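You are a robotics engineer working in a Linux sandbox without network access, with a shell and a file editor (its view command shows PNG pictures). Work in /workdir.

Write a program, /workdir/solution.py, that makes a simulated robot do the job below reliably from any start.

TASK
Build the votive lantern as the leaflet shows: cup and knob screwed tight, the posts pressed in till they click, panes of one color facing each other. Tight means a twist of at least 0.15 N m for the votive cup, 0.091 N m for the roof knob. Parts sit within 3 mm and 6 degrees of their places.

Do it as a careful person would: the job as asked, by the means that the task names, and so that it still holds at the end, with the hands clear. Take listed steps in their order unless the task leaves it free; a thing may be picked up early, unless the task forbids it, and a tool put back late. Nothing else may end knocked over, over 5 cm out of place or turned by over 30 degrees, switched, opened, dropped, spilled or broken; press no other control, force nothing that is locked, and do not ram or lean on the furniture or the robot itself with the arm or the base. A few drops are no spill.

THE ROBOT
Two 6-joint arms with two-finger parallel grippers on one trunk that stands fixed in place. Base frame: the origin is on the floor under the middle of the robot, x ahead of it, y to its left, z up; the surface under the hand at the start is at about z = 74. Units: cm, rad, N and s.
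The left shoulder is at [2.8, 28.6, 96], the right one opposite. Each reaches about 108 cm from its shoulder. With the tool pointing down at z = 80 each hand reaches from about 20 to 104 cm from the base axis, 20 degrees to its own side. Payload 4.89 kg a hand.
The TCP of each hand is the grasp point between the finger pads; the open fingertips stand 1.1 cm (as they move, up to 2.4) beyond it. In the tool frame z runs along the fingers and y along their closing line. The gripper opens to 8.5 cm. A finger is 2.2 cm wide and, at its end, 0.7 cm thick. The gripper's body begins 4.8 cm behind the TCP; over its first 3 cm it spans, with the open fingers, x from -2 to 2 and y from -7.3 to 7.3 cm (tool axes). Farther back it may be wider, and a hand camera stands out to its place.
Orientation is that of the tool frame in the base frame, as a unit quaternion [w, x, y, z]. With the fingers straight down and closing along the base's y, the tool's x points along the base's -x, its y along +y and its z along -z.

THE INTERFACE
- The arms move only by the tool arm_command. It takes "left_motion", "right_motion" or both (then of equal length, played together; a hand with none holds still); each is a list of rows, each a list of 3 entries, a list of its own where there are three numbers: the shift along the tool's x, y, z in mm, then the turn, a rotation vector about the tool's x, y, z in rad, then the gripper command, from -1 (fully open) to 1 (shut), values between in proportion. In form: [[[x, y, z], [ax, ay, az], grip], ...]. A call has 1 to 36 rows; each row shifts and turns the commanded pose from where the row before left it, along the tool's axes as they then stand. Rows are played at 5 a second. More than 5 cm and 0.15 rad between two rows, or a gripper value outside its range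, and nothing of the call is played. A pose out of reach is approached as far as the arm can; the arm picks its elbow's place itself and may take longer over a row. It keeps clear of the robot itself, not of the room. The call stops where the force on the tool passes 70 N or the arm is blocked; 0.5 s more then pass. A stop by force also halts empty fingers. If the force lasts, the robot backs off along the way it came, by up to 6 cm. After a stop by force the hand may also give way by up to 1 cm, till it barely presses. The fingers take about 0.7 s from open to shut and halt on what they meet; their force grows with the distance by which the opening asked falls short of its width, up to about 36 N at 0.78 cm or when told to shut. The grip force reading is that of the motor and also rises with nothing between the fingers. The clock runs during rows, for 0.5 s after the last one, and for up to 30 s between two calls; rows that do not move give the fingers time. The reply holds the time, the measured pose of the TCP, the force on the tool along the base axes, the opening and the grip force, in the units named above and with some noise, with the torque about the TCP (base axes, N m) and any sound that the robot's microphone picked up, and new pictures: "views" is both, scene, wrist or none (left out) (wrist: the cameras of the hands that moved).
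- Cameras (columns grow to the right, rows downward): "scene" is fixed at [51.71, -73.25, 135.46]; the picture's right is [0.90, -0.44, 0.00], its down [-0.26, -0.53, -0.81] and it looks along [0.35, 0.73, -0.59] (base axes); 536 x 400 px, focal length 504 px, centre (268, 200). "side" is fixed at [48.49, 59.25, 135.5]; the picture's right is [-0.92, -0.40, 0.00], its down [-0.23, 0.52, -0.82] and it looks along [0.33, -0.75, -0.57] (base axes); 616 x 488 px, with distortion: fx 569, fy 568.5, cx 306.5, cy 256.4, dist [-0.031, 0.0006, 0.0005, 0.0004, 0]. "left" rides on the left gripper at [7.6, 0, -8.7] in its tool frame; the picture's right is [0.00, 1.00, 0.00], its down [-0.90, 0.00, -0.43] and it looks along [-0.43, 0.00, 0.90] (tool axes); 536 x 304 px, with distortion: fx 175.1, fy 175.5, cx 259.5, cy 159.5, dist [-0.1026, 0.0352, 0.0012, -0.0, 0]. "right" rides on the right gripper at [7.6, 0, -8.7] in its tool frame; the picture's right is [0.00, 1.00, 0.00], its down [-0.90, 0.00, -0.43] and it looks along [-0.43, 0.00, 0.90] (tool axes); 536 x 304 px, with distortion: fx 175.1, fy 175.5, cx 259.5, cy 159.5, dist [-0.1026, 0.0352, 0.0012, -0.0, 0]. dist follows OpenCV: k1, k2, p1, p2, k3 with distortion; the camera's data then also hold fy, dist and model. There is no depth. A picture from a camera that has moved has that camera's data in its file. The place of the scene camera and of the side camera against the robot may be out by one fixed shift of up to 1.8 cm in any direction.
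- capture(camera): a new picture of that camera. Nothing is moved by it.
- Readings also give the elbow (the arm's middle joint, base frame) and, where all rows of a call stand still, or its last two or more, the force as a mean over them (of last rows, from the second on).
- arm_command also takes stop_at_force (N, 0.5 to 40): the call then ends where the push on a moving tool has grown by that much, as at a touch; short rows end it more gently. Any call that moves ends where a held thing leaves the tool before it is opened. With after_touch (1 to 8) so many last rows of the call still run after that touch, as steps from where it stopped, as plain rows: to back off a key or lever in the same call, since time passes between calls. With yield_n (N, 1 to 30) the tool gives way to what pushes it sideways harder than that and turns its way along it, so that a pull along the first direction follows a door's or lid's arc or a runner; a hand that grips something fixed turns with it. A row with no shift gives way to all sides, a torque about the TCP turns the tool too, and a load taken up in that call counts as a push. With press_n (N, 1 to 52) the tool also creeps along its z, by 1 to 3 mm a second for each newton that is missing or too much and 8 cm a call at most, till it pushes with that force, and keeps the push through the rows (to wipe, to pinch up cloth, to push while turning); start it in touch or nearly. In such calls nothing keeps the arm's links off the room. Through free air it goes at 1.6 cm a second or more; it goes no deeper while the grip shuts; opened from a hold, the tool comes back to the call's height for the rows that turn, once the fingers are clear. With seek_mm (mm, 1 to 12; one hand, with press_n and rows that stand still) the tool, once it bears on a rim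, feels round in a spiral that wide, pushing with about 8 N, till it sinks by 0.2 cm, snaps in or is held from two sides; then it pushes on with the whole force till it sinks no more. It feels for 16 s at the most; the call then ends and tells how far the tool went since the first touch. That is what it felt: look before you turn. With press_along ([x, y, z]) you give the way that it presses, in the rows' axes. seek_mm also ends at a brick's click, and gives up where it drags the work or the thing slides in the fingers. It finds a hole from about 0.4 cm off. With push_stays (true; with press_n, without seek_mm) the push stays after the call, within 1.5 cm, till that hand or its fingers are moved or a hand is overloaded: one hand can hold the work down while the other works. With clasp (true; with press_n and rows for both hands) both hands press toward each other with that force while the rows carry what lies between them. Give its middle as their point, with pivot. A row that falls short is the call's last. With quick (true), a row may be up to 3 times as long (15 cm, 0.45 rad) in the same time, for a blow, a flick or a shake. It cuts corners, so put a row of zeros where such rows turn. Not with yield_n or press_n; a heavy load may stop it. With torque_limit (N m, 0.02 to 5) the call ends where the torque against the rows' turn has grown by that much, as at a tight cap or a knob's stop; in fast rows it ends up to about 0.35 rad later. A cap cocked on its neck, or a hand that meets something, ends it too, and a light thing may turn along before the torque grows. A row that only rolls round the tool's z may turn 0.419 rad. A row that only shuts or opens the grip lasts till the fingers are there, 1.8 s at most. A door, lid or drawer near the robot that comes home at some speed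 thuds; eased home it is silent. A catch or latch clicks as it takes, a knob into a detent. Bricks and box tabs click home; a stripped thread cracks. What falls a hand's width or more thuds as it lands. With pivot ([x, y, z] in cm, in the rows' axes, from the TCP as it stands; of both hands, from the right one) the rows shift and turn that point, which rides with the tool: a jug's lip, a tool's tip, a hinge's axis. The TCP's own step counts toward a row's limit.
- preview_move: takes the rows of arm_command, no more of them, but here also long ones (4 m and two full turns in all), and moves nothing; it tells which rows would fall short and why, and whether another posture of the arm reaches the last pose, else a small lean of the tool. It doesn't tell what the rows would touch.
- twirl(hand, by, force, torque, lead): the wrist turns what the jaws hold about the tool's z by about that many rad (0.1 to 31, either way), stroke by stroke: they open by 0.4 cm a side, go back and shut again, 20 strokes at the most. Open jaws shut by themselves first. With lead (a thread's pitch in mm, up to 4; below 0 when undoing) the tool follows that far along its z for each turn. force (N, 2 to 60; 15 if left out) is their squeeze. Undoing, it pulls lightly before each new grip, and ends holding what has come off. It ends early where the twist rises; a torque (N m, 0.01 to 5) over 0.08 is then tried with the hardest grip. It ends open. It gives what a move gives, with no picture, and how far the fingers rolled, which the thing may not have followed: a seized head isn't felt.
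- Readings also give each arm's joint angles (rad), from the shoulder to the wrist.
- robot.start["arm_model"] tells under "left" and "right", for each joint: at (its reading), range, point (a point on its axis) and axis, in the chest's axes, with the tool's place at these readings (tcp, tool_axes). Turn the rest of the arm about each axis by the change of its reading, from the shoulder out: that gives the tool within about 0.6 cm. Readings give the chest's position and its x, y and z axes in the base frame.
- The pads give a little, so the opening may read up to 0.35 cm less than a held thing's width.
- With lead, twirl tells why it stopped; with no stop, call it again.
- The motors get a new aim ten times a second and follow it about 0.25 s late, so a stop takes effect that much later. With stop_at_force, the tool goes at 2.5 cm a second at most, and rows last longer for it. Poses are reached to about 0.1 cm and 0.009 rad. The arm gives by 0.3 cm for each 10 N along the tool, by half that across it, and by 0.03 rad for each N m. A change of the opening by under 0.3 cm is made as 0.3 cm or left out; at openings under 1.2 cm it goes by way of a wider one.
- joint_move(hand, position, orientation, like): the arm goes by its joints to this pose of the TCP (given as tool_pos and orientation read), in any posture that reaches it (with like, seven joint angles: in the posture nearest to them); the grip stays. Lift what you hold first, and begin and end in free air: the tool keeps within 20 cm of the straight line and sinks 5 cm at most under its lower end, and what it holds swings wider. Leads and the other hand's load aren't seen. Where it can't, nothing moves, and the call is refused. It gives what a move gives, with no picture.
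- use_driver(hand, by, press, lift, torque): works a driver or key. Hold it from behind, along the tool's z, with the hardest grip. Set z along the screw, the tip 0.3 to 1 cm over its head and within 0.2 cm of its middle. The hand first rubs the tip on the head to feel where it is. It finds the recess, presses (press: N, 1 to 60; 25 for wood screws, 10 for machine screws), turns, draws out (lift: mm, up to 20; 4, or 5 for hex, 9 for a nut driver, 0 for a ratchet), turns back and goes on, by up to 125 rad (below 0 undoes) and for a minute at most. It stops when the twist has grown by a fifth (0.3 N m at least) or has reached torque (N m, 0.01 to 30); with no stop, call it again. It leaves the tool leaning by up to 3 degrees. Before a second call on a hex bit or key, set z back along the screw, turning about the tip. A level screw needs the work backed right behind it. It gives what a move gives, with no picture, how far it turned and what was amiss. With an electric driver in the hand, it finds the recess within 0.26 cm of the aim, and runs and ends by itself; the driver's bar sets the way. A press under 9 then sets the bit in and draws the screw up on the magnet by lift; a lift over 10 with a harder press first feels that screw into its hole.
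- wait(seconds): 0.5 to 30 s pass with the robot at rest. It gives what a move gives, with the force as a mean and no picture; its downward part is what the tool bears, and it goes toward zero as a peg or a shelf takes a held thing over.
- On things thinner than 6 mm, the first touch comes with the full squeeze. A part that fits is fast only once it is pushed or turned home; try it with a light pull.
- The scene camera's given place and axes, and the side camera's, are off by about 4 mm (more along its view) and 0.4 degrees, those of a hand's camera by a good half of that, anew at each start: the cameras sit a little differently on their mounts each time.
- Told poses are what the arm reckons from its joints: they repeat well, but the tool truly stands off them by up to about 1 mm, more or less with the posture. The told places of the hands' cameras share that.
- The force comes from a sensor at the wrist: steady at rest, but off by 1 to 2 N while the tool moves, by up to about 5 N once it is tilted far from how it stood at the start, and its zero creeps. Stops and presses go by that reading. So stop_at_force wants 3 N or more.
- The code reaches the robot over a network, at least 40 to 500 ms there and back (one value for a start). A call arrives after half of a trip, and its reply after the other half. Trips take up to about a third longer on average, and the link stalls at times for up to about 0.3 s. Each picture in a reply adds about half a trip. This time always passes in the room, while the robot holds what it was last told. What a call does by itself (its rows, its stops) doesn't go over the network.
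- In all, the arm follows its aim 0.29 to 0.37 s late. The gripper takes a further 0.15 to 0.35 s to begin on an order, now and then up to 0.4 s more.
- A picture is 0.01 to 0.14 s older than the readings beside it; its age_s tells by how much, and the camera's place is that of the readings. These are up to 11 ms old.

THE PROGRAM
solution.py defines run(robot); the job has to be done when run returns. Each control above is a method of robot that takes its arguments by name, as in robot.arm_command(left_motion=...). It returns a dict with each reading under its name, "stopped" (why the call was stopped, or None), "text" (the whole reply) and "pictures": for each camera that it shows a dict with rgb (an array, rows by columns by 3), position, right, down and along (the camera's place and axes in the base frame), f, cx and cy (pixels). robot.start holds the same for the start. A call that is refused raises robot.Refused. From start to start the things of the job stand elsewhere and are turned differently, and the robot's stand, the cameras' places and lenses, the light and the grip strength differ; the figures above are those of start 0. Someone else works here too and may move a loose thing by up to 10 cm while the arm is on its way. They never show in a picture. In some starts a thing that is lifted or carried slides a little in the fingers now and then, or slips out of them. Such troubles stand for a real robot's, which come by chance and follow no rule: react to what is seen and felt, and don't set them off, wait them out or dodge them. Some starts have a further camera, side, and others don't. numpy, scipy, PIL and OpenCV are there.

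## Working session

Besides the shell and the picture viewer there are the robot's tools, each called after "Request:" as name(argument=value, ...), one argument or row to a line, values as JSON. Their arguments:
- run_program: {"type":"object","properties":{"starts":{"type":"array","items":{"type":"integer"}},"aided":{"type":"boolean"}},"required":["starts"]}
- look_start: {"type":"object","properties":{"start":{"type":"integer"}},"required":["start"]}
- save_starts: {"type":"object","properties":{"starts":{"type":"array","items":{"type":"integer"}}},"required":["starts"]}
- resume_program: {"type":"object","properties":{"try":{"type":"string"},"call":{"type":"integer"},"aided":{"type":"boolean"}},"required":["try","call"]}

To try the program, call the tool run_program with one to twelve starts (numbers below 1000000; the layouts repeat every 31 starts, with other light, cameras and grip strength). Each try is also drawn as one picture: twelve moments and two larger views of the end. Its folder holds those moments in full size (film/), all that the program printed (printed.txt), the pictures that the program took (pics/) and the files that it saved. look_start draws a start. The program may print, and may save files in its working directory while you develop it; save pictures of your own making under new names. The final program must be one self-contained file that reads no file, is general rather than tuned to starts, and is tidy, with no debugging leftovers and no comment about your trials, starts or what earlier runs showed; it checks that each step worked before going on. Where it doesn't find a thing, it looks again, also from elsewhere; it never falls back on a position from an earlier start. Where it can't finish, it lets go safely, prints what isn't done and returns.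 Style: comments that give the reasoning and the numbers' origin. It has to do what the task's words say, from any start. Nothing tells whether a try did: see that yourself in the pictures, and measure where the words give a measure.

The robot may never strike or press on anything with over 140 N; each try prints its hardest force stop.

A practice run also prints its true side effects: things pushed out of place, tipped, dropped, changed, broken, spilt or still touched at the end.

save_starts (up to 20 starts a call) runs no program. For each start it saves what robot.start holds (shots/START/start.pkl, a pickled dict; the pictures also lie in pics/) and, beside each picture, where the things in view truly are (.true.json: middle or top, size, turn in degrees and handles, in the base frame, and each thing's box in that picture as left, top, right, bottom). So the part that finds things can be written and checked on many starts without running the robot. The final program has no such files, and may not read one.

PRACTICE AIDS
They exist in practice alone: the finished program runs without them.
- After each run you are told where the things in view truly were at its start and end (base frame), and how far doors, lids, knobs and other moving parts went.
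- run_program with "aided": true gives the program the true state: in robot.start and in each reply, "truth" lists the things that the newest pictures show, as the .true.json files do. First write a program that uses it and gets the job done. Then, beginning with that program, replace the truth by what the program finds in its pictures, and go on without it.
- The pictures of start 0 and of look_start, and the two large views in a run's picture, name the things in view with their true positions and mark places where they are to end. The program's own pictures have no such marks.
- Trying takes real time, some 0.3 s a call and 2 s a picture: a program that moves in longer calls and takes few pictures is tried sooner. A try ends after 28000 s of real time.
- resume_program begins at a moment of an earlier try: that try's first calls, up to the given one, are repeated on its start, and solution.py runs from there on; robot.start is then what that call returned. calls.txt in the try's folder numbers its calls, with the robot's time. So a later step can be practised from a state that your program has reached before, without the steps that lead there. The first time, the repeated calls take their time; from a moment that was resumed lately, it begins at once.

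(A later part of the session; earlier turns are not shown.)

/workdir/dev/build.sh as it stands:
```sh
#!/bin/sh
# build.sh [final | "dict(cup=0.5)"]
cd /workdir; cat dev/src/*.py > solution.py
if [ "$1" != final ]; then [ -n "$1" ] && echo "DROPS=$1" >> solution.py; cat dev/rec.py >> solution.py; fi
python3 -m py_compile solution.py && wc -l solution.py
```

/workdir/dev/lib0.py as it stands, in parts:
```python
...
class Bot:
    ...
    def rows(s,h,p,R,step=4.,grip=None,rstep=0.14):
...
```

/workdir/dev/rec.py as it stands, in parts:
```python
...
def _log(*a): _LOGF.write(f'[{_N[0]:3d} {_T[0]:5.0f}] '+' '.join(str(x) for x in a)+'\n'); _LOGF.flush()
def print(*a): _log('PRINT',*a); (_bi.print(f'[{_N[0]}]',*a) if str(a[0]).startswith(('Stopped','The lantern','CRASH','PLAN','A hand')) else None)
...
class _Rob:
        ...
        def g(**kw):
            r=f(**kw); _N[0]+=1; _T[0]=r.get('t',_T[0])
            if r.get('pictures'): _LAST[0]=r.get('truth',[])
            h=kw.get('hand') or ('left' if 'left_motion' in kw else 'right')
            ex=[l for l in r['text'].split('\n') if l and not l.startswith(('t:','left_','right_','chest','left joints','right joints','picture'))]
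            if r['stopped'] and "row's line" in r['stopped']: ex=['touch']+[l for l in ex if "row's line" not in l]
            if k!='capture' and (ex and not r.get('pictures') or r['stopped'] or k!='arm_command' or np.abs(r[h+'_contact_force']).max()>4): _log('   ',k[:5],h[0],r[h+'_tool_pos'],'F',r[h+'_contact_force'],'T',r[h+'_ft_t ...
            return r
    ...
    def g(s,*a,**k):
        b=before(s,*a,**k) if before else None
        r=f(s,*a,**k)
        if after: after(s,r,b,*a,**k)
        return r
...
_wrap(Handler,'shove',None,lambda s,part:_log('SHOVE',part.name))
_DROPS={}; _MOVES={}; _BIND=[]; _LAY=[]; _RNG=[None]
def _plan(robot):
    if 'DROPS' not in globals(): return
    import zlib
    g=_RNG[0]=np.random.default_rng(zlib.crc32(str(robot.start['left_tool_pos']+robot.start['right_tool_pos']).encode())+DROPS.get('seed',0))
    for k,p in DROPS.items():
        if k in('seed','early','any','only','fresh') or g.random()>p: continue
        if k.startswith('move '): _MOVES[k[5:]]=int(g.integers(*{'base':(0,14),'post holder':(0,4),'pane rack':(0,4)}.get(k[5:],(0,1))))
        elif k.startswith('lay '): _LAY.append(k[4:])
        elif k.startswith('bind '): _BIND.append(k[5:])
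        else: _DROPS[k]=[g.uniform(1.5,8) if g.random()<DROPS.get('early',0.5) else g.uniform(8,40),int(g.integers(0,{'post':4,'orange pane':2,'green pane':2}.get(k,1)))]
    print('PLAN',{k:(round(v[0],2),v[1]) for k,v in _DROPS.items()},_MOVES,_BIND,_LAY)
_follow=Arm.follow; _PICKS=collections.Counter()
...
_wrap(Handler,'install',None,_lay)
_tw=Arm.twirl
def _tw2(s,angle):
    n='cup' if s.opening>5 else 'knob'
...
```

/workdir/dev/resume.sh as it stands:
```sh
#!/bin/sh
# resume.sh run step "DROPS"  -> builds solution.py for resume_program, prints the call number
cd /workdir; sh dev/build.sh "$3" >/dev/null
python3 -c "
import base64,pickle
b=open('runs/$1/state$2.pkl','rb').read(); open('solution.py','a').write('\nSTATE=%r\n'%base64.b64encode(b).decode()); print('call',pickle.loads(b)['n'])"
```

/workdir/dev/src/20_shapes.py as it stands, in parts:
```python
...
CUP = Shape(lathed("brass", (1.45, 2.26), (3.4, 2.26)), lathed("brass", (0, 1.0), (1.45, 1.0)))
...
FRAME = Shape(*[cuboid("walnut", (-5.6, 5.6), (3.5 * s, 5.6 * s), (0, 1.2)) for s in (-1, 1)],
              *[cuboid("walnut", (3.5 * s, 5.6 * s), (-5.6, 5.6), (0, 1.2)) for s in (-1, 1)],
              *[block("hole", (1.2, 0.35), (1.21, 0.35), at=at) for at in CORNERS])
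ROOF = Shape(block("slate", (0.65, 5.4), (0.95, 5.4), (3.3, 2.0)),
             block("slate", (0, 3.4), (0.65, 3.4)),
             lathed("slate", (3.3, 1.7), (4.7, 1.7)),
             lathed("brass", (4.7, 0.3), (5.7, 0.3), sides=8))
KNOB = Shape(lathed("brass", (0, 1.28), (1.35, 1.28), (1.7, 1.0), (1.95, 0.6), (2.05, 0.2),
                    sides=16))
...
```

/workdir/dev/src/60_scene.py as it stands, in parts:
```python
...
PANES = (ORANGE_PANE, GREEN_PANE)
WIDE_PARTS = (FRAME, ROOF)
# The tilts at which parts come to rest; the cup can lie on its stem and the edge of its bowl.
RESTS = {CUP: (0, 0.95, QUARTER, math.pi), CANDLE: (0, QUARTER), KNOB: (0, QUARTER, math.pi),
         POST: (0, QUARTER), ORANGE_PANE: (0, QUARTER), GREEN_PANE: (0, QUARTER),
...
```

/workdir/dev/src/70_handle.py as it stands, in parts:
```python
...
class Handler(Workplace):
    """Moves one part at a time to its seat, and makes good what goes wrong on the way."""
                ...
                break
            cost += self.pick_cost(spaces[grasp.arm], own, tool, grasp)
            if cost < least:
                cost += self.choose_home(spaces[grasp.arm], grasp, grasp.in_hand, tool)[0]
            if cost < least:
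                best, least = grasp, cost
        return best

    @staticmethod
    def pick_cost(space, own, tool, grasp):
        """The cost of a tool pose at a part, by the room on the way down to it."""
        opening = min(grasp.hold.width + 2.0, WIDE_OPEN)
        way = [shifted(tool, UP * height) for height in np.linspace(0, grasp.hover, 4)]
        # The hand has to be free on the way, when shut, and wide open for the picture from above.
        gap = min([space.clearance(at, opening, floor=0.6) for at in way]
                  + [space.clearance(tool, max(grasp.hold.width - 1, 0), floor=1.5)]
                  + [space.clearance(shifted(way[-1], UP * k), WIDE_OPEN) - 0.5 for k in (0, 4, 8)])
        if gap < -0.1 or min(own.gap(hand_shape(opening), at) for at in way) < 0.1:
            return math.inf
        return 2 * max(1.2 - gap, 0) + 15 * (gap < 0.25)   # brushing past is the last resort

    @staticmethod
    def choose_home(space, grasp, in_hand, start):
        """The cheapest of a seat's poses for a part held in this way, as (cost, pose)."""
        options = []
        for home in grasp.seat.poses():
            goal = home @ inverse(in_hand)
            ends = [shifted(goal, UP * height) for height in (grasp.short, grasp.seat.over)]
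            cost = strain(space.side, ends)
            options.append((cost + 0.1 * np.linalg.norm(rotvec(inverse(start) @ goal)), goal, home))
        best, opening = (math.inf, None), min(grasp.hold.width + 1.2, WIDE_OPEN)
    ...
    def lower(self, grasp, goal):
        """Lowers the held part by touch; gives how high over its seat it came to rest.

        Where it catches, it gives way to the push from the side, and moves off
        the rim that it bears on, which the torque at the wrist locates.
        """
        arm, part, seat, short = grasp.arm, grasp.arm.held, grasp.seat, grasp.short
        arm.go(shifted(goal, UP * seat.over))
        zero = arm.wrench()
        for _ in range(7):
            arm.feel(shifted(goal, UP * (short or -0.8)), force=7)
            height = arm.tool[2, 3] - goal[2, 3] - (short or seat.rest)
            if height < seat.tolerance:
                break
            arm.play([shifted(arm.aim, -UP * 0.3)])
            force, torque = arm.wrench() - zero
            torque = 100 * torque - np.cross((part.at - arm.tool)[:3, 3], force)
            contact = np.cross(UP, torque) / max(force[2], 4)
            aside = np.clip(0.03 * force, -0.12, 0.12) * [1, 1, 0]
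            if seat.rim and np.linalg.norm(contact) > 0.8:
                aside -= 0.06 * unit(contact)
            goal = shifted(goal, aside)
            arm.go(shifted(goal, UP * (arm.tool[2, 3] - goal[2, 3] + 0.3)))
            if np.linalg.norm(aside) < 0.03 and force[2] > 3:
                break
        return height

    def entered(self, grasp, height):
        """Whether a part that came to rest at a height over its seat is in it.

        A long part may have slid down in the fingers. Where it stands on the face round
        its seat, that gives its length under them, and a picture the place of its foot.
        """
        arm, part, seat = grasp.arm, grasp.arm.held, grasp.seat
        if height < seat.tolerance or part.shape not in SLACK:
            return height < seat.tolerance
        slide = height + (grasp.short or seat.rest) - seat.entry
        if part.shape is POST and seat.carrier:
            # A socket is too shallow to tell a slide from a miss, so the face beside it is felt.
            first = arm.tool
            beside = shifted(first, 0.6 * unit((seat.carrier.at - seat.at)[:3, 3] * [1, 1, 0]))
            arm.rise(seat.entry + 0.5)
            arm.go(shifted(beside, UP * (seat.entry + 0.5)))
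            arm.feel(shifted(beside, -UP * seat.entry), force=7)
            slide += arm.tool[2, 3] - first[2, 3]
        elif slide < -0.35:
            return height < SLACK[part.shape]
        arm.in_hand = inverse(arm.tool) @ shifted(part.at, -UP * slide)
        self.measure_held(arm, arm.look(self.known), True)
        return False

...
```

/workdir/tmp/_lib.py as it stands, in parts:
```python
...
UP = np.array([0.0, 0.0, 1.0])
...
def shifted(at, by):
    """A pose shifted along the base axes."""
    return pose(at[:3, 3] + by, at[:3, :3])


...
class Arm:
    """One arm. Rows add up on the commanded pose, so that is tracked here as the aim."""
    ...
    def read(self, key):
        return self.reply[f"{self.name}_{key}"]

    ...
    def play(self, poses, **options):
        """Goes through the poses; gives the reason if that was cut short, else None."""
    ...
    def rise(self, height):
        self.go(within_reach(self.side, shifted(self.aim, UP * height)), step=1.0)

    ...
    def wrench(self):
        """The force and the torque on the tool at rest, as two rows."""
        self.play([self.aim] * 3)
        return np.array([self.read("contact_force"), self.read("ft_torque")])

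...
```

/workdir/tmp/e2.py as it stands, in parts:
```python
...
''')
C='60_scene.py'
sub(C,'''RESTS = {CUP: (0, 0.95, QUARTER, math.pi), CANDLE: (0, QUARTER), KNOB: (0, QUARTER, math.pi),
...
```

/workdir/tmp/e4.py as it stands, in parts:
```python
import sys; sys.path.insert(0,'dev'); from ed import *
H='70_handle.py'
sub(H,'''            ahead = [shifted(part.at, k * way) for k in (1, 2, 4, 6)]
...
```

```bash
cd /workdir; for r in runs/01[7-9]*/ runs/02[0-7]*/; do [ -f $r/trace.txt ] && sed -n '/STEP 8/,$p' $r/trace.txt | awk -v r=$r '/held knob/{h=1} h&&/touch/{print r, $0; h=0}' | sed 's/  */ /g' | cut -c1-110; done | awk '{print $1,$8}' | sed 's/\]//' | awk '{print $2}' | sort | uniq -c | tr '\n' ';'; echo; for r in 017_start1 017_start2 018_start10 018_start13 022_start29; do echo == $r; grep -B7 -A7 -m1 "The knob stopped" runs/$r/trace.txt | cut -c1-170; done
```

```text
      1 76.43;      1 76.52;      1 76.89;      1 94.81;      1 94.83;      1 95.03;      1 95.07;      2 95.08;      1 95.09;      1 95.1;      2 95.11;      1 95.12;      2 95.13;      1 95.14;      1 95.17;      1 95.22;      1 95.26;      1 95.27;      1 95.31;      1 95.32;      1 95.33;      1 95.4;      1 95.75;
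== 017_start1
[343   851]   refit knob q 0.93/42 moved [0. 0.] err [0.13 0.21 0.03] yaw 0.0 tilt 0.0/0
[350   866]   held knob q 0.65/23 shift [0. 0. 0.] rot [ 0. -0. -0.] err [0.11 0.1  0.3 ] yaw 0.0 tilt 0.3/0
[350   866]   refit base q 0.91/236 moved [0.06 0.06] err [ 0.12  0.26 -0.  ] yaw 0.3 tilt 0.0/0
[350   866]   refit roof q 0.80/74 moved [0.01 0.02] err [ 0.13  0.28 -0.05] yaw 1.5 tilt 0.0/0
[353   871]     arm_c r [78.31, -3.39, 95.43] F [0.3, 0.0, 0.3] T [-0.02, 0.03, 0.01] op 2.57 ['touch']
[354   872]     arm_c r [78.31, -3.38, 95.43] F [-0.1, -0.2, 5.1] T [-0.02, 0.07, 0.0] op 2.57 []
[355   874]     arm_c r [78.31, -3.38, 95.43] F [0.1, -0.5, 5.1] T [0.01, 0.08, 0.02] op 2.57 []
[356   875] PRINT The knob stopped 0.3 cm over its seat; trying again.
[359   878]   held knob q 0.74/23 shift [-0.03  0.02  0.29] rot [-0.01 -0.1   0.  ] err [0.21 0.12 0.05] yaw 0.0 tilt 0.4/1
[359   878]   refit base q 0.66/230 moved [-0.02  0.03] err [ 0.1   0.29 -0.  ] yaw 0.4 tilt 0.0/0
[359   878]   refit roof q 0.04/75 moved [-0.  0.] err [ 0.11  0.11 -1.65] yaw 0.6 tilt 0.0/1
[361   881]   held knob q 0.87/23 shift [ 0.02  0.03 -0.13] rot [-0.01 -0.03  0.  ] err [0.17 0.18 0.11] yaw 0.0 tilt 0.3/1
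[361   881]   refit base q 0.63/230 moved [ 0.06 -0.06] err [ 0.16  0.23 -0.  ] yaw 0.2 tilt 0.0/0
[361   881]   refit roof q 0.05/74 moved [ 0. -0.] err [ 0.27  0.15 -1.95] yaw 0.4 tilt 0.0/1
[364   886]     arm_c r [78.31, -3.4, 95.44] F [0.2, 0.1, -2.5] T [-0.03, 0.02, 0.01] op 2.57 ['touch']
== 017_start2
== 018_start10
== 018_start13
== 022_start29
[540  1422]   refit roof q 0.97/79 moved [-0. -0.] err [ 0.06  0.13 -0.05] yaw -0.1 tilt 0.0/0
[543  1428]     arm_c r [64.14, -1.37, 95.22] F [1.5, -0.4, 1.2] T [-0.03, 0.06, -0.09] op 2.56 ['touch']
[544  1429]     arm_c r [64.16, -1.39, 95.2] F [0.2, -0.1, 8.7] T [-0.02, 0.15, -0.06] op 2.56 []
[545  1430]     arm_c r [64.17, -1.39, 95.2] F [0.8, 0.0, 9.0] T [-0.06, 0.14, -0.03] op 2.56 []
[547  1433]     arm_c r [64.09, -1.37, 95.22] F [1.7, -0.5, 0.9] T [0.0, 0.11, -0.06] op 2.56 ['touch']
[548  1434]     arm_c r [64.1, -1.37, 95.22] F [0.8, -0.8, 8.9] T [0.01, 0.14, -0.11] op 2.56 []
[549  1435]     arm_c r [64.1, -1.37, 95.22] F [1.7, -0.7, 8.7] T [0.02, 0.22, -0.07] op 2.56 []
[550  1436] PRINT The knob stopped 0.7 cm over its seat; trying again.
[553  1440]   held knob q 0.88/25 shift [-0.25  0.02  0.45] rot [-0.    0.19 -0.  ] err [ 0.08  0.05 -0.33] yaw 0.0 tilt 0.4/4
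[553  1440]   refit base q 0.96/70 moved [ 0.04 -0.02] err [ 0.    0.01 -0.  ] yaw -0.1 tilt 0.0/0
[553  1440]   refit roof q 0.97/69 moved [-0. -0.] err [ 0.1   0.11 -0.05] yaw -0.1 tilt 0.0/0
[555  1443]   held knob q 0.89/27 shift [-0.11  0.02  0.17] rot [-0.01  0.06 -0.01] err [ 0.    0.04 -0.44] yaw 0.0 tilt 0.3/4
[555  1443]   refit base q 0.89/91 moved [ 0.01 -0.  ] err [ 0.01  0.01 -0.  ] yaw -0.1 tilt 0.0/0
[555  1443]   refit roof q 0.96/78 moved [-0.  0.] err [ 0.11  0.11 -0.05] yaw -0.1 tilt 0.0/0
[558  1449]     arm_c r [64.39, -1.53, 94.81] F [2.5, -1.0, 1.1] T [-0.03, 0.21, -0.12] op 2.56 ['touch']
```

```bash
cd /workdir; cat > solution.py <<'E'
def run(robot):
    def go(rows,**k):
        r=robot.arm_command(left_motion=rows,**k); print(len(rows),rows[0][0],r['left_tool_pos'],r['left_contact_force'],r['left_ft_torque'],r['left_opening'],r['stopped'],[(x['name'][-5:],x['centre']) for x in r.get('truth',[]) if 'roof' in x['name']] if k.get('views') else '')
    z=[[0,0,0],[0,0,0],1]
    print(robot.start['left_tool_pos'],robot.start['left_contact_force'])
    for _ in range(4): go([z]*3)
    go([z]*2,views='wrist')
    go([[[0,0,3],[0,0,0],1]]*11,stop_at_force=7)
    go([z]*3); go([z]*2,views='wrist')
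    for _ in range(4):
        go([[[0,0,-2.5],[0,0,0],1]]); go([z]*3); go([z]*3); go([z]*2,views='wrist')
E
```

```text
(no output)
```

Request:
resume_program(
  try="029_start104",
  call=318,
  aided=true,
)

```text
start 104: the program ran to its end; ended at 851 s after 24 calls; force stops 0; side effects: ln knob is still touched; picture: runs/030_start104/film.png
truly, at the start (base frame, cm): lantern base middle [60.4, -17.4, 76.0], turned -23.0 degrees; votive candle middle [98.1, -38.5, 76.1], turned -127.0 degrees; orange glass pane middle [74.0, -36.2, 79.3], turned -94.0 degrees; green glass pane middle [78.4, -36.5, 79.3], turned -94.0 degrees; orange glass pane middle [82.8, -36.9, 79.3], turned -94.0 degrees; green glass pane middle [87.2, -37.2, 79.3], turned -94.0 degrees; lantern top frame middle [94.2, -6.3, 74.6], turned -82.0 degrees; lantern roof middle [93.5, -23.2, 76.8], turned 87.0 degrees; votive cup middle [73.5, -24.5, 75.7], turned 127.0 degrees; lantern post middle [66.2, 3.6, 80.5], turned 6.0 degrees; lantern post middle [71.2, 4.1, 80.5], turned 6.0 degrees; lantern post middle [76.2, 4.7, 80.5], turned 6.0 degrees; lantern post middle [81.1, 5.2, 80.5], turned 6.0 degrees; roof knob middle [89.1, 12.5, 75.0], turned -164.0 degrees; glass pane holder middle [80.6, -36.7, 75.1], turned -94.0 degrees; lantern post holder middle [73.7, 4.4, 75.2], turned 6.0 degrees
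truly, at the end (base frame, cm): lantern base middle [60.3, -17.6, 76.0], turned -23.0 degrees; votive candle middle [60.2, -17.6, 80.8], turned -135.0 degrees; orange glass pane middle [56.3, -15.9, 81.7], turned -112.0 degrees; green glass pane middle [58.6, -21.5, 81.7], turned -23.0 degrees; orange glass pane middle [64.2, -19.2, 81.7], turned -113.0 degrees; green glass pane middle [61.9, -13.6, 81.7], turned -23.0 degrees; lantern top frame middle [60.3, -17.6, 87.3], turned -113.0 degrees; lantern roof middle [60.2, -17.5, 91.0], turned 67.0 degrees; votive cup middle [60.3, -17.6, 78.7], turned 146.0 degrees; lantern post middle [65.9, -15.3, 81.8], turned -22.0 degrees; lantern post middle [62.6, -23.2, 81.8], turned -22.0 degrees; lantern post middle [58.0, -11.9, 81.8], turned -22.0 degrees; lantern post middle [54.7, -19.9, 81.8], turned -22.0 degrees; roof knob middle [60.2, -17.6, 94.5], turned -171.0 degrees; lantern post holder middle [73.7, 4.4, 75.2], turned 6.0 degrees; glass pane holder middle [80.3, -36.7, 75.1], turned -93.0 degrees
.11] [0.7, -1.2, -0.4] [0.17, 0.11, -0.01] 2.55 None 
3 [0, 0, 0] [60.28, -17.6, 97.11] [0.8, -1.3, -0.5] [0.19, 0.12, -0.01] 2.55 None 
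3 [0, 0, 0] [60.28, -17.59, 97.11] [1.0, -1.1, -0.2] [0.17, 0.14, -0.01] 2.55 None 
3 [0, 0, 0] [60.28, -17.6, 97.11] [0.6, -1.4, -0.4] [0.21, 0.1, 0.0] 2.55 None 
2 [0, 0, 0] [60.28, -17.6, 97.11] [0.8, -1.2, -0.3] [0.18, 0.11, -0.01] 2.55 None [(' roof', [60.2, -17.6, 90.1]), (' knob', [60.2, -17.6, 95.3])]
11 [0, 0, 3] [60.3, -17.57, 95.42] [0.0, -0.8, 1.3] [0.11, 0.02, -0.01] 2.55 stopped in row 9 (left hand): the force on the tool changed by as much as was asked; the commanded pose now lies on the row's line, as far along as the tool got 
3 [0, 0, 0] [60.3, -17.57, 95.42] [0.7, -0.6, 0.6] [0.09, 0.08, 0.0] 2.55 None 
2 [0, 0, 0] [60.3, -17.57, 95.42] [0.3, -0.7, 0.8] [0.09, 0.03, 0.0] 2.55 None [(' roof', [60.2, -17.5, 90.1]), (' knob', [60.2, -17.5, 93.6])]
1 [0, 0, -2.5] [60.31, -17.59, 95.62] [0.5, -0.9, -1.3] [0.13, 0.08, 0.01] 2.55 None 
3 [0, 0, 0] [60.31, -17.59, 95.62] [0.3, -1.0, -1.9] [0.14, 0.05, 0.01] 2.55 None 
3 [0, 0, 0] [60.31, -17.59, 95.62] [0.4, -0.8, -2.0] [0.12, 0.05, 0.0] 2.55 None 
2 [0, 0, 0] [60.31, -17.59, 95.62] [0.3, -1.2, -2.0] [0.18, 0.05, 0.0] 2.55 None [(' roof', [60.2, -17.5, 90.3]), (' knob', [60.2, -17.5, 93.8])]
1 [0, 0, -2.5] [60.31, -17.57, 95.86] [0.7, -0.5, -2.3] [0.07, 0.11, 0.0] 2.55 None 
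3 [0, 0, 0] [60.32, -17.57, 95.85] [1.0, -0.3, -2.3] [0.05, 0.15, 0.01] 2.55 None 
3 [0, 0, 0] [60.32, -17.57, 95.86] [1.0, -0.3, -2.4] [0.05, 0.15, 0.0] 2.55 None 
2 [0, 0, 0] [60.32, -17.57, 95.85] [0.7, -0.3, -2.1] [0.04, 0.11, 0.0] 2.55 None [(' roof', [60.2, -17.5, 90.5]), (' knob', [60.2, -17.5, 94.0])]
1 [0, 0, -2.5] [60.3, -17.56, 96.11] [0.4, -0.7, -2.3] [0.1, 0.05, 0.0] 2.55 None 
3 [0, 0, 0] [60.31, -17.56, 96.1] [0.1, -0.9, -2.4] [0.13, 0.02, 0.01] 2.55 None 
3 [0, 0, 0] [60.31, -17.56, 96.1] [0.3, -0.7, -2.3] [0.1, 0.05, 0.01] 2.55 None 
2 [0, 0, 0] [60.31, -17.56, 96.1] [0.2, -0.8, -2.3] [0.1, 0.03, 0.01] 2.55 None [(' roof', [60.2, -17.5, 90.7]), (' knob', [60.2, -17.5, 94.3])]
1 [0, 0, -2.5] [60.31, -17.57, 96.34] [-0.2, -1.0, -2.3] [0.13, -0.02, -0.01] 2.55 None 
3 [0, 0, 0] [60.31, -17.58, 96.33] [-0.6, -0.8, -2.6] [0.11, -0.07, 0.0] 2.55 None 
3 [0, 0, 0] [60.31, -17.58, 96.33] [-0.3, -1.0, -2.7] [0.13, -0.04, 0.0] 2.55 None 
2 [0, 0, 0] [60.31, -17.58, 96.33] [-0.5, -0.9, -2.2] [0.13, -0.06, 0.0] 2.55 None [(' roof', [60.2, -17.5, 91.0]), (' knob', [60.2, -17.6, 94.5])]
```

```bash
cd /workdir; cp -r dev/src tmp/src_v25; cat dev/ed.py; python3 - <<'E'
import re
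def sub(f,a,b):
    p='dev/src/'+f; s=open(p).read(); assert s.count(a)==1,(f,a,s.count(a)); open(p,'w').write(s.replace(a,b))
sub('60_scene.py',"WIDE_PARTS = (FRAME, ROOF)\n","WIDE_PARTS = (FRAME, ROOF)\nTHREADED = (CUP, KNOB)\n")
sub('70_handle.py','''            if height < seat.tolerance:
                break
            arm.play([shifted(arm.aim, -UP * 0.3)])
''','''            if height < seat.tolerance:
                break
            if part.shape in THREADED and seat.carrier and self.caught(arm, zero):
                return 0.0
            arm.play([shifted(arm.aim, -UP * 0.3)])
''')
sub('70_handle.py','''    def entered(self, grasp, height):
''','''    @staticmethod
    def caught(arm, zero):
        """Whether a held part has caught its thread: a light pull then lifts what is under it.

        Height can't tell, since a miss lies only 3 mm higher and a part may slide that much.
        The roof, which is the lighter load, weighs 2 N; the wrist is steady to about 0.3 N.
        """
        start = arm.aim
        arm.rise(0.5)
        pull = (zero - arm.wrench())[0, 2]
        arm.go(start)
        return pull > 1.0

    def entered(self, grasp, height):
''')
p='dev/rec.py'; s=open(p).read()
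s=s.replace("elif k.startswith('bind '): _BIND.append(k[5:])","elif k.startswith('bind '): _BIND.append(k[5:])\n        elif k.startswith('low '): _LOW.append(k[4:])\n        elif k.startswith('miss '): _MISS.append(k[5:])")
s=s.replace("_DROPS={}; _MOVES={};","_LOW=[]; _MISS=[]; _DROPS={}; _MOVES={};")
s=s.replace("_tw=Arm.twirl\n","""_lower=Handler.lower
def _lw(s,g,goal):
    n=g.arm.held.name
    if n in _MISS: _MISS.remove(n); goal=shifted(goal,[0.3,0.25,0]); print('INJECTED MISS',n)
    elif n in _LOW: _LOW.remove(n); goal=shifted(goal,-UP*0.45); print('INJECTED LOW',n)
    r=_lower(s,g,goal); _log('  lower',n,round(r,2)); return r
Handler.lower=_lw
_ca=Handler.caught
def _ca2(arm,zero):
    r=_ca(arm,zero); _log('  caught',r); return r
Handler.caught=staticmethod(_ca2)
_tw=Arm.twirl
""")
open(p,'w').write(s)
E
sh dev/build.sh "{'low cup':1,'miss cup':1,'low knob':1,'miss knob':1,'miss post':1}"
```

```text
def sub(f,a,b):
    f='/workdir/dev/src/'+f if '/' not in f else f
    s=open(f).read(); assert s.count(a)==1,(f,a,s.count(a)); open(f,'w').write(s.replace(a,b))
def between(f,a,b,new):
    f='/workdir/dev/src/'+f if '/' not in f else f
    s=open(f).read(); i=s.index(a); j=s.index(b,i) if b else len(s); open(f,'w').write(s[:i]+new+s[j:])
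2053 solution.py
```

Request:
run_program(
  starts=[57,58],
  aided=true,
)

```text
start 57: the program ran to its end; ended at 1264 s after 507 calls; force stops 0; side effects: none; picture: runs/031_start57/film.png
truly, at the start (base frame, cm): lantern base middle [70.7, 4.2, 76.0], turned -84.0 degrees; votive candle middle [75.2, -9.8, 76.1], turned 9.0 degrees; orange glass pane middle [75.5, -22.0, 79.3], turned -115.0 degrees; green glass pane middle [79.5, -23.8, 79.3], turned -115.0 degrees; orange glass pane middle [83.5, -25.6, 79.3], turned -115.0 degrees; green glass pane middle [87.5, -27.5, 79.3], turned -115.0 degrees; lantern top frame middle [88.2, 9.0, 74.6], turned -25.0 degrees; lantern roof middle [89.4, -6.8, 76.8], turned -103.0 degrees; votive cup middle [57.4, 7.5, 75.7], turned -25.0 degrees; lantern post middle [76.8, 22.9, 80.5], turned 37.0 degrees; lantern post middle [80.8, 25.8, 80.5], turned 37.0 degrees; lantern post middle [84.9, 28.8, 80.5], turned 37.0 degrees; lantern post middle [88.9, 31.8, 80.5], turned 37.0 degrees; roof knob middle [56.4, 15.1, 75.0], turned -128.0 degrees; glass pane holder middle [81.5, -24.7, 75.1], turned -115.0 degrees; lantern post holder middle [82.8, 27.3, 75.2], turned 37.0 degrees
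truly, at the end (base frame, cm): lantern base middle [70.7, 4.2, 76.0], turned -83.0 degrees; votive candle middle [70.7, 4.3, 80.8], turned 11.0 degrees; orange glass pane middle [70.3, 8.5, 81.7], turned -173.0 degrees; green glass pane middle [66.5, 3.7, 81.7], turned -83.0 degrees; orange glass pane middle [71.3, -0.1, 81.7], turned -173.0 degrees; green glass pane middle [75.0, 4.7, 81.7], turned -83.0 degrees; lantern top frame middle [70.7, 4.2, 87.3], turned 7.0 degrees; lantern roof middle [70.7, 4.2, 90.1], turned -83.0 degrees; votive cup middle [70.7, 4.2, 78.7], turned -7.0 degrees; lantern post middle [75.5, 0.5, 81.8], turned 7.0 degrees; lantern post middle [74.5, 9.0, 81.8], turned 7.0 degrees; lantern post middle [67.0, -0.5, 81.8], turned 7.0 degrees; lantern post middle [66.0, 8.0, 81.8], turned 7.0 degrees; roof knob middle [70.7, 4.2, 93.0], turned -84.0 degrees
[0] PLAN {} {} [] []
[506] The lantern is built.

start 58: the program ran to its end; ended at 1189 s after 433 calls; force stops 0; side effects: none; picture: runs/031_start58/film.png
truly, at the start (base frame, cm): lantern base middle [76.4, 1.6, 76.0], turned -172.0 degrees; votive candle middle [63.6, -8.9, 76.1], turned 17.0 degrees; orange glass pane middle [80.8, -23.7, 79.3], turned -70.0 degrees; green glass pane middle [85.0, -22.1, 79.3], turned -70.0 degrees; orange glass pane middle [89.1, -20.6, 79.3], turned -70.0 degrees; green glass pane middle [93.2, -19.1, 79.3], turned -70.0 degrees; lantern top frame middle [90.8, 18.4, 74.6], turned -90.0 degrees; lantern roof middle [92.3, -5.4, 76.8], turned 78.0 degrees; votive cup middle [98.2, 28.6, 75.7], turned 102.0 degrees; lantern post middle [65.4, 26.3, 80.5], turned -4.0 degrees; lantern post middle [70.4, 26.0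, 80.5], turned -4.0 degrees; lantern post middle [75.3, 25.7, 80.5], turned -4.0 degrees; lantern post middle [80.3, 25.4, 80.5], turned -4.0 degrees; roof knob middle [62.1, 9.5, 75.0], turned -128.0 degrees; lantern post holder middle [72.9, 25.8, 75.2], turned -4.0 degrees
truly, at the end (base frame, cm): lantern base middle [76.5, 1.6, 76.0], turned -172.0 degrees; votive candle middle [76.4, 1.6, 80.8], turned 24.0 degrees; orange glass pane middle [76.0, 5.9, 81.7], turned 8.0 degrees; green glass pane middle [72.3, 1.0, 81.7], turned -82.0 degrees; orange glass pane middle [77.1, -2.6, 81.7], turned 8.0 degrees; green glass pane middle [80.7, 2.2, 81.7], turned 98.0 degrees; lantern top frame middle [76.6, 1.7, 87.3], turned -82.0 degrees; lantern roof middle [76.6, 1.7, 90.1], turned 99.0 degrees; votive cup middle [76.5, 1.6, 78.7], turned 106.0 degrees; lantern post middle [81.3, -2.1, 81.8], turned 7.0 degrees; lantern post middle [80.2, 6.4, 81.8], turned 8.0 degrees; lantern post middle [72.8, -3.2, 81.8], turned 8.0 degrees; lantern post middle [71.7, 5.3, 81.8], turned 7.0 degrees; roof knob middle [76.6, 1.7, 93.0], turned -127.0 degrees
[0] PLAN {} {} [] []
[432] The lantern is built.
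```

```bash
cd /workdir; for r in 031_start57 031_start58; do echo == $r; grep -E "INJECTED|caught|lower (cup|knob|post)|PRINT|held post" runs/$r/trace.txt | cut -c1-150; done
```

```text
== 031_start57
[  0     0] PRINT PLAN {} {} [] []
[ 40   105] PRINT INJECTED MISS cup
[ 46   114]   caught False
[ 53   123]   caught False
[ 60   132]   caught False
[ 67   141]   caught False
[ 74   150]   caught False
[ 81   159]   caught False
[ 88   168]   caught False
[ 91   172]   lower cup 0.65
[ 91   172] PRINT The cup stopped 0.6 cm over its seat; trying again.
[ 94   176] PRINT INJECTED LOW cup
[ 97   181]   lower cup 0.39
[122   310] PRINT The cup is tight: 0.22 N m.
[151   373]   held post q 0.86/86 shift [0. 0. 0.] rot [ 0. -0.  0.] err [0.04 0.05 0.1 ] yaw 0.3 tilt 0.2/0
[151   373] PRINT INJECTED MISS post
[169   401]   lower post 1.2
[173   408]   held post q 0.64/67 shift [ 0.15 -0.    0.  ] rot [ 0.02  0.48 -0.  ] err [-0.07  0.02  0.22] yaw 0.3 tilt 0.4/0
[173   408] PRINT The post stopped 1.2 cm over its seat; trying again.
[176   412]   held post q 0.82/66 shift [-0.01 -0.02  0.03] rot [ 0.02 -0.2  -0.01] err [-0.09  0.02  0.21] yaw 0.3 tilt 0.3/0
[179   421]   lower post 0.25
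[197   458]   held post q 0.87/86 shift [0. 0. 0.] rot [0. 0. 0.] err [0.01 0.   0.08] yaw 0.2 tilt 0.2/0
[200   467]   lower post 0.05
[217   505]   held post q 0.88/84 shift [0. 0. 0.] rot [-0. -0. -0.] err [0.   0.04 0.08] yaw -0.2 tilt 0.2/0
[220   514]   lower post 0.03
[238   553]   held post q 0.90/88 shift [0. 0. 0.] rot [ 0.  0. -0.] err [-0.01  0.   -0.  ] yaw 0.4 tilt 0.3/0
[241   562]   lower post 0.07
[332   728] PRINT The orange pane stopped 9.7 cm over its seat; trying again.
[425   963] PRINT Trouble: the knob slipped out of the left hand.
[427   966] PRINT Looking for the knob.
[449  1024] PRINT INJECTED MISS knob
[455  1034]   caught False
[462  1043]   caught False
[469  1052]   caught False
[472  1056]   lower knob 0.37
[472  1056] PRINT The knob stopped 0.4 cm over its seat; trying again.
[475  1060] PRINT INJECTED LOW knob
[481  1069]   caught True
[481  1069]   lower knob 0.0
[502  1252] PRINT The knob is tight: 0.14 N m.
[506  1258] PRINT The lantern is built.
== 031_start58
[  0     0] PRINT PLAN {} {} [] []
[ 40   112] PRINT INJECTED MISS cup
[ 46   122]   caught False
[ 53   132]   caught False
[ 56   136]   lower cup 0.78
[ 56   136] PRINT The cup stopped 0.8 cm over its seat; trying again.
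[ 59   140] PRINT INJECTED LOW cup
[ 62   146]   lower cup 0.4
[ 85   273] PRINT The cup is tight: 0.21 N m.
[114   344]   held post q 0.85/86 shift [0. 0. 0.] rot [-0. -0.  0.] err [-0.05 -0.07  0.03] yaw 0.0 tilt 0.1/0
[114   344] PRINT INJECTED MISS post
[140   386]   lower post 1.12
[144   393]   held post q 0.64/64 shift [ 0.09  0.02 -0.02] rot [-0.02  0.6   0.01] err [-0.03  0.04  0.23] yaw 0.0 tilt 0.6/0
[144   393] PRINT The post stopped 1.1 cm over its seat; trying again.
[147   398]   held post q 0.70/61 shift [ 0.   -0.02 -0.01] rot [ 0.   -0.07 -0.  ] err [0.   0.01 0.29] yaw -0.5 tilt 0.1/0
[150   407]   lower post 0.3
[168   446]   held post q 0.81/86 shift [0. 0. 0.] rot [ 0. -0.  0.] err [ 0.1  -0.02  0.05] yaw -0.3 tilt 0.2/0
[171   456]   lower post 0.07
[188   494]   held post q 0.86/86 shift [0. 0. 0.] rot [-0. -0.  0.] err [0.14 0.02 0.04] yaw 0.0 tilt 0.2/0
[191   503]   lower post 0.04
[223   566]   held post q 0.86/88 shift [0. 0. 0.] rot [-0. -0.  0.] err [ 0.09 -0.04 -0.04] yaw 0.1 tilt 0.0/0
[226   575]   lower post -0.02
[397   974] PRINT INJECTED MISS knob
[403   984]   caught False
[407   990]   lower knob 0.13
[428  1176] PRINT The knob is tight: 0.13 N m.
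[432  1183] PRINT The lantern is built.
```

```bash
cd /workdir; sed -i 's/goal=shifted(goal,-UP\*0.45)/goal=shifted(goal,-UP*0.62)/' dev/rec.py; sed -i 's/^    r=_lower(s,g,goal);/    r=_lower(s,g,goal);/' dev/rec.py; sh dev/resume.sh 031_start58 1 "{'low cup':1,'only':1}"
```

```text
call 31
```

Request:
resume_program(
  try="031_start58",
  call=31,
  aided=true,
)

```text
start 58: the program ran to its end; ended at 266 s after 45 calls; force stops 0; side effects: none; picture: runs/032_start58/film.png
truly, at the start (base frame, cm): lantern base middle [76.4, 1.6, 76.0], turned -172.0 degrees; votive candle middle [63.6, -8.9, 76.1], turned 17.0 degrees; orange glass pane middle [80.8, -23.7, 79.3], turned -70.0 degrees; green glass pane middle [85.0, -22.1, 79.3], turned -70.0 degrees; orange glass pane middle [89.1, -20.6, 79.3], turned -70.0 degrees; green glass pane middle [93.2, -19.1, 79.3], turned -70.0 degrees; lantern top frame middle [90.8, 18.4, 74.6], turned -90.0 degrees; lantern roof middle [92.3, -5.4, 76.8], turned 78.0 degrees; votive cup middle [98.2, 28.6, 75.7], turned 102.0 degrees; lantern post middle [65.4, 26.3, 80.5], turned -4.0 degrees; lantern post middle [70.4, 26.0, 80.5], turned -4.0 degrees; lantern post middle [75.3, 25.7, 80.5], turned -4.0 degrees; lantern post middle [80.3, 25.4, 80.5], turned -4.0 degrees; roof knob middle [62.1, 9.5, 75.0], turned -128.0 degrees; lantern post holder middle [72.9, 25.8, 75.2], turned -4.0 degrees
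truly, at the end (base frame, cm): lantern base middle [76.4, 1.6, 76.0], turned -172.0 degrees; votive candle middle [63.6, -8.9, 76.1], turned 17.0 degrees; orange glass pane middle [80.8, -23.7, 79.3], turned -70.0 degrees; green glass pane middle [85.0, -22.1, 79.3], turned -70.0 degrees; orange glass pane middle [89.1, -20.6, 79.3], turned -70.0 degrees; green glass pane middle [93.2, -19.1, 79.3], turned -70.0 degrees; lantern top frame middle [90.8, 18.4, 74.6], turned -90.0 degrees; lantern roof middle [92.3, -5.4, 76.8], turned 78.0 degrees; votive cup middle [76.4, 1.6, 78.7], turned 106.0 degrees; lantern post middle [65.4, 26.3, 80.5], turned -4.0 degrees; lantern post middle [70.4, 26.0, 80.5], turned -4.0 degrees; lantern post middle [75.3, 25.7, 80.5], turned -4.0 degrees; lantern post middle [80.3, 25.4, 80.5], turned -4.0 degrees; roof knob middle [62.1, 9.5, 75.0], turned -128.0 degrees
[0] PLAN {} {} [] []
[75] The lantern is built.
```

```bash
cd /workdir; grep -E "INJECTED|caught|lower|PRINT|arm_c" runs/032_start58/trace.txt | cut -c1-150 | head -12; sh dev/resume.sh 026_start54 2 "{'fresh':1,'only':1}"; tail -2 runs/026_start54/calls.txt
```

```text
[  0     0] PRINT PLAN {} {} [] []
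[ 40   112] PRINT INJECTED LOW cup
[ 43   117]     arm_c l [76.32, 1.58, 81.0] F [-1.1, 0.6, -1.6] T [-0.09, 0.11, 0.0] op 4.55 ['touch']
[ 46   121]   caught True
[ 46   121]   lower cup 0.0
[ 62   240]     arm_c l [76.45, 1.6, 80.18] F [-2.3, 1.0, 7.6] T [0.05, 0.04, 0.0] op 4.55 []
[ 63   241]     arm_c l [76.45, 1.6, 80.18] F [-2.3, 0.6, 7.2] T [0.1, 0.03, 0.0] op 4.55 []
[ 64   242]     arm_c l [76.45, 1.6, 80.18] F [-2.4, 1.3, 8.1] T [-0.02, 0.05, 0.12] op 4.55 []
[ 65   244]     arm_c l [76.45, 1.6, 80.18] F [-2.1, 1.3, 8.0] T [-0.02, 0.08, 0.1] op 4.55 []
[ 66   245]     arm_c l [76.45, 1.6, 80.18] F [-2.3, 1.3, 7.7] T [-0.01, 0.04, 0.16] op 4.55 []
[ 67   247]     arm_c l [76.45, 1.6, 80.18] F [-2.3, 0.9, 7.7] T [0.03, 0.05, 0.15] op 4.55 []
[ 68   248]     arm_c l [76.45, 1.6, 80.18] F [-2.3, 0.9, 8.0] T [0.03, 0.04, 0.19] op 4.55 []
call 72
190 607.5 s arm_command
191 612.8 s arm_command
```

Request:
resume_program(
  try="026_start54",
  call=191,
  aided=true,
)

```text
start 54: the program ran to its end; ended at 883 s after 84 calls; force stops 0; side effects: none; picture: runs/033_start54/film.png
truly, at the start (base frame, cm): lantern base middle [84.0, -2.6, 76.0], turned -36.0 degrees; votive candle middle [65.8, 4.2, 76.1], turned 119.0 degrees; orange glass pane middle [90.0, -24.7, 79.3], turned -81.0 degrees; green glass pane middle [94.4, -24.0, 79.3], turned -81.0 degrees; orange glass pane middle [98.7, -23.3, 79.3], turned -81.0 degrees; green glass pane middle [103.0, -22.6, 79.3], turned -81.0 degrees; lantern top frame middle [91.1, 13.0, 74.6], turned -46.0 degrees; lantern roof middle [101.8, 2.2, 76.8], turned 25.0 degrees; votive cup middle [73.3, -13.6, 75.7], turned -109.0 degrees; lantern post middle [73.1, 15.8, 80.5],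 turned 39.0 degrees; lantern post middle [77.0, 18.9, 80.5], turned 39.0 degrees; lantern post middle [80.8, 22.1, 80.5], turned 39.0 degrees; lantern post middle [84.7, 25.3, 80.5], turned 39.0 degrees; roof knob middle [72.6, 1.5, 75.0], turned 66.0 degrees; lantern post holder middle [78.9, 20.5, 75.2], turned 39.0 degrees; lantern leaflet middle [105.3, 25.9, 87.3], turned -43.0 degrees
truly, at the end (base frame, cm): lantern base middle [84.1, -2.6, 76.0], turned -36.0 degrees; votive candle middle [84.1, -2.6, 80.8], turned -153.0 degrees; orange glass pane middle [90.0, -24.7, 79.3], turned -81.0 degrees; green glass pane middle [94.4, -24.0, 79.3], turned -81.0 degrees; orange glass pane middle [98.7, -23.3, 79.3], turned -81.0 degrees; green glass pane middle [103.0, -22.6, 79.3], turned -81.0 degrees; lantern top frame middle [91.1, 13.0, 74.6], turned -46.0 degrees; lantern roof middle [101.8, 2.2, 76.8], turned 25.0 degrees; votive cup middle [84.1, -2.6, 78.7], turned -106.0 degrees; lantern post middle [73.1, 15.8, 80.5], turned 39.0 degrees; lantern post middle [77.0, 18.9, 80.5], turned 39.0 degrees; lantern post middle [80.8, 22.1, 80.5], turned 39.0 degrees; lantern post middle [84.7, 25.3, 80.5], turned 39.0 degrees; roof knob middle [72.6, 1.5, 75.0], turned 66.0 degrees
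[0] PLAN {} {} [] []
[155] The lantern is built.
```

```bash
cd /workdir; grep -E "GRASP|SHOVE|PRINT|fallen|lower" runs/033_start54/trace.txt | cut -c1-170; sh dev/build.sh final; grep -c STATE solution.py; awk 'length>100' solution.py; tail -5 solution.py
```

```text
[  0     0] PRINT PLAN {} {} [] []
[ 72     0] GRASP candle right [65.99  3.97 76.02] w 3.8 z 3.3 lean 0.00 spare 17.0 roll -0.0 cpu 5.9
[ 74   627] PRINT Looking for the candle.
[ 80   642] GRASP candle left [78.49 12.87 76.03] w 3.8 z 3.3 lean 0.15 spare 10.7 roll -2.6 cpu 4.1
[ 83   661] PRINT Looking for the candle.
[ 90   683] GRASP candle left [78.4  12.89 76.02] w 3.8 z 3.3 lean 0.15 spare 10.7 roll -2.6 cpu 3.9
[ 96   702] PRINT Trouble: the fingers closed to 4.3 cm on the candle.
[ 98   706] PRINT Looking for the candle.
[112   748]   fallen candle True [78.12 12.78 75.9 ] axis [-0.69 -0.72  0.  ] err [ 0.02 -0.02 -0.  ] yaw 0.0 tilt 90.0/90 cpu 5.0
[112   748] GRASP none candle cpu 2.1
[112   748] GRASP candle left [78.12 12.78 75.9 ] w 4.05 z 2.0 spare lean 0.30 spare 7.2 roll -2.7 cpu 1.7
[124   787]   lower candle -0.97
[127   793] PRINT Looking for the candle.
[139   829]   fallen candle True [56.07 12.75 75.9 ] axis [-1.    0.01  0.  ] err [-0.03  0.05  0.  ] yaw 0.0 tilt 90.0/90 cpu 4.4
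[139   829] GRASP candle left [56.07 12.75 75.9 ] w 3.8 z 3.3 lean 0.75 spare 48.0 roll -0.3 cpu 2.7
[151   868]   lower candle -0.08
[155   876] PRINT The lantern is built.
1901 solution.py
0
    try:
        if job.busy:
            job.park(job.busy)
    except Trouble as trouble:
        print(f"A hand is not parked: {trouble}.")
```

```bash
cd /workdir; cp solution.py tmp/final_v26.py; rm -rf tmp/src_v26; cp -r dev/src tmp/src_v26; md5sum solution.py
```

```text
1b2a6a55ec0d75160e5dc39765f3a310  solution.py
```

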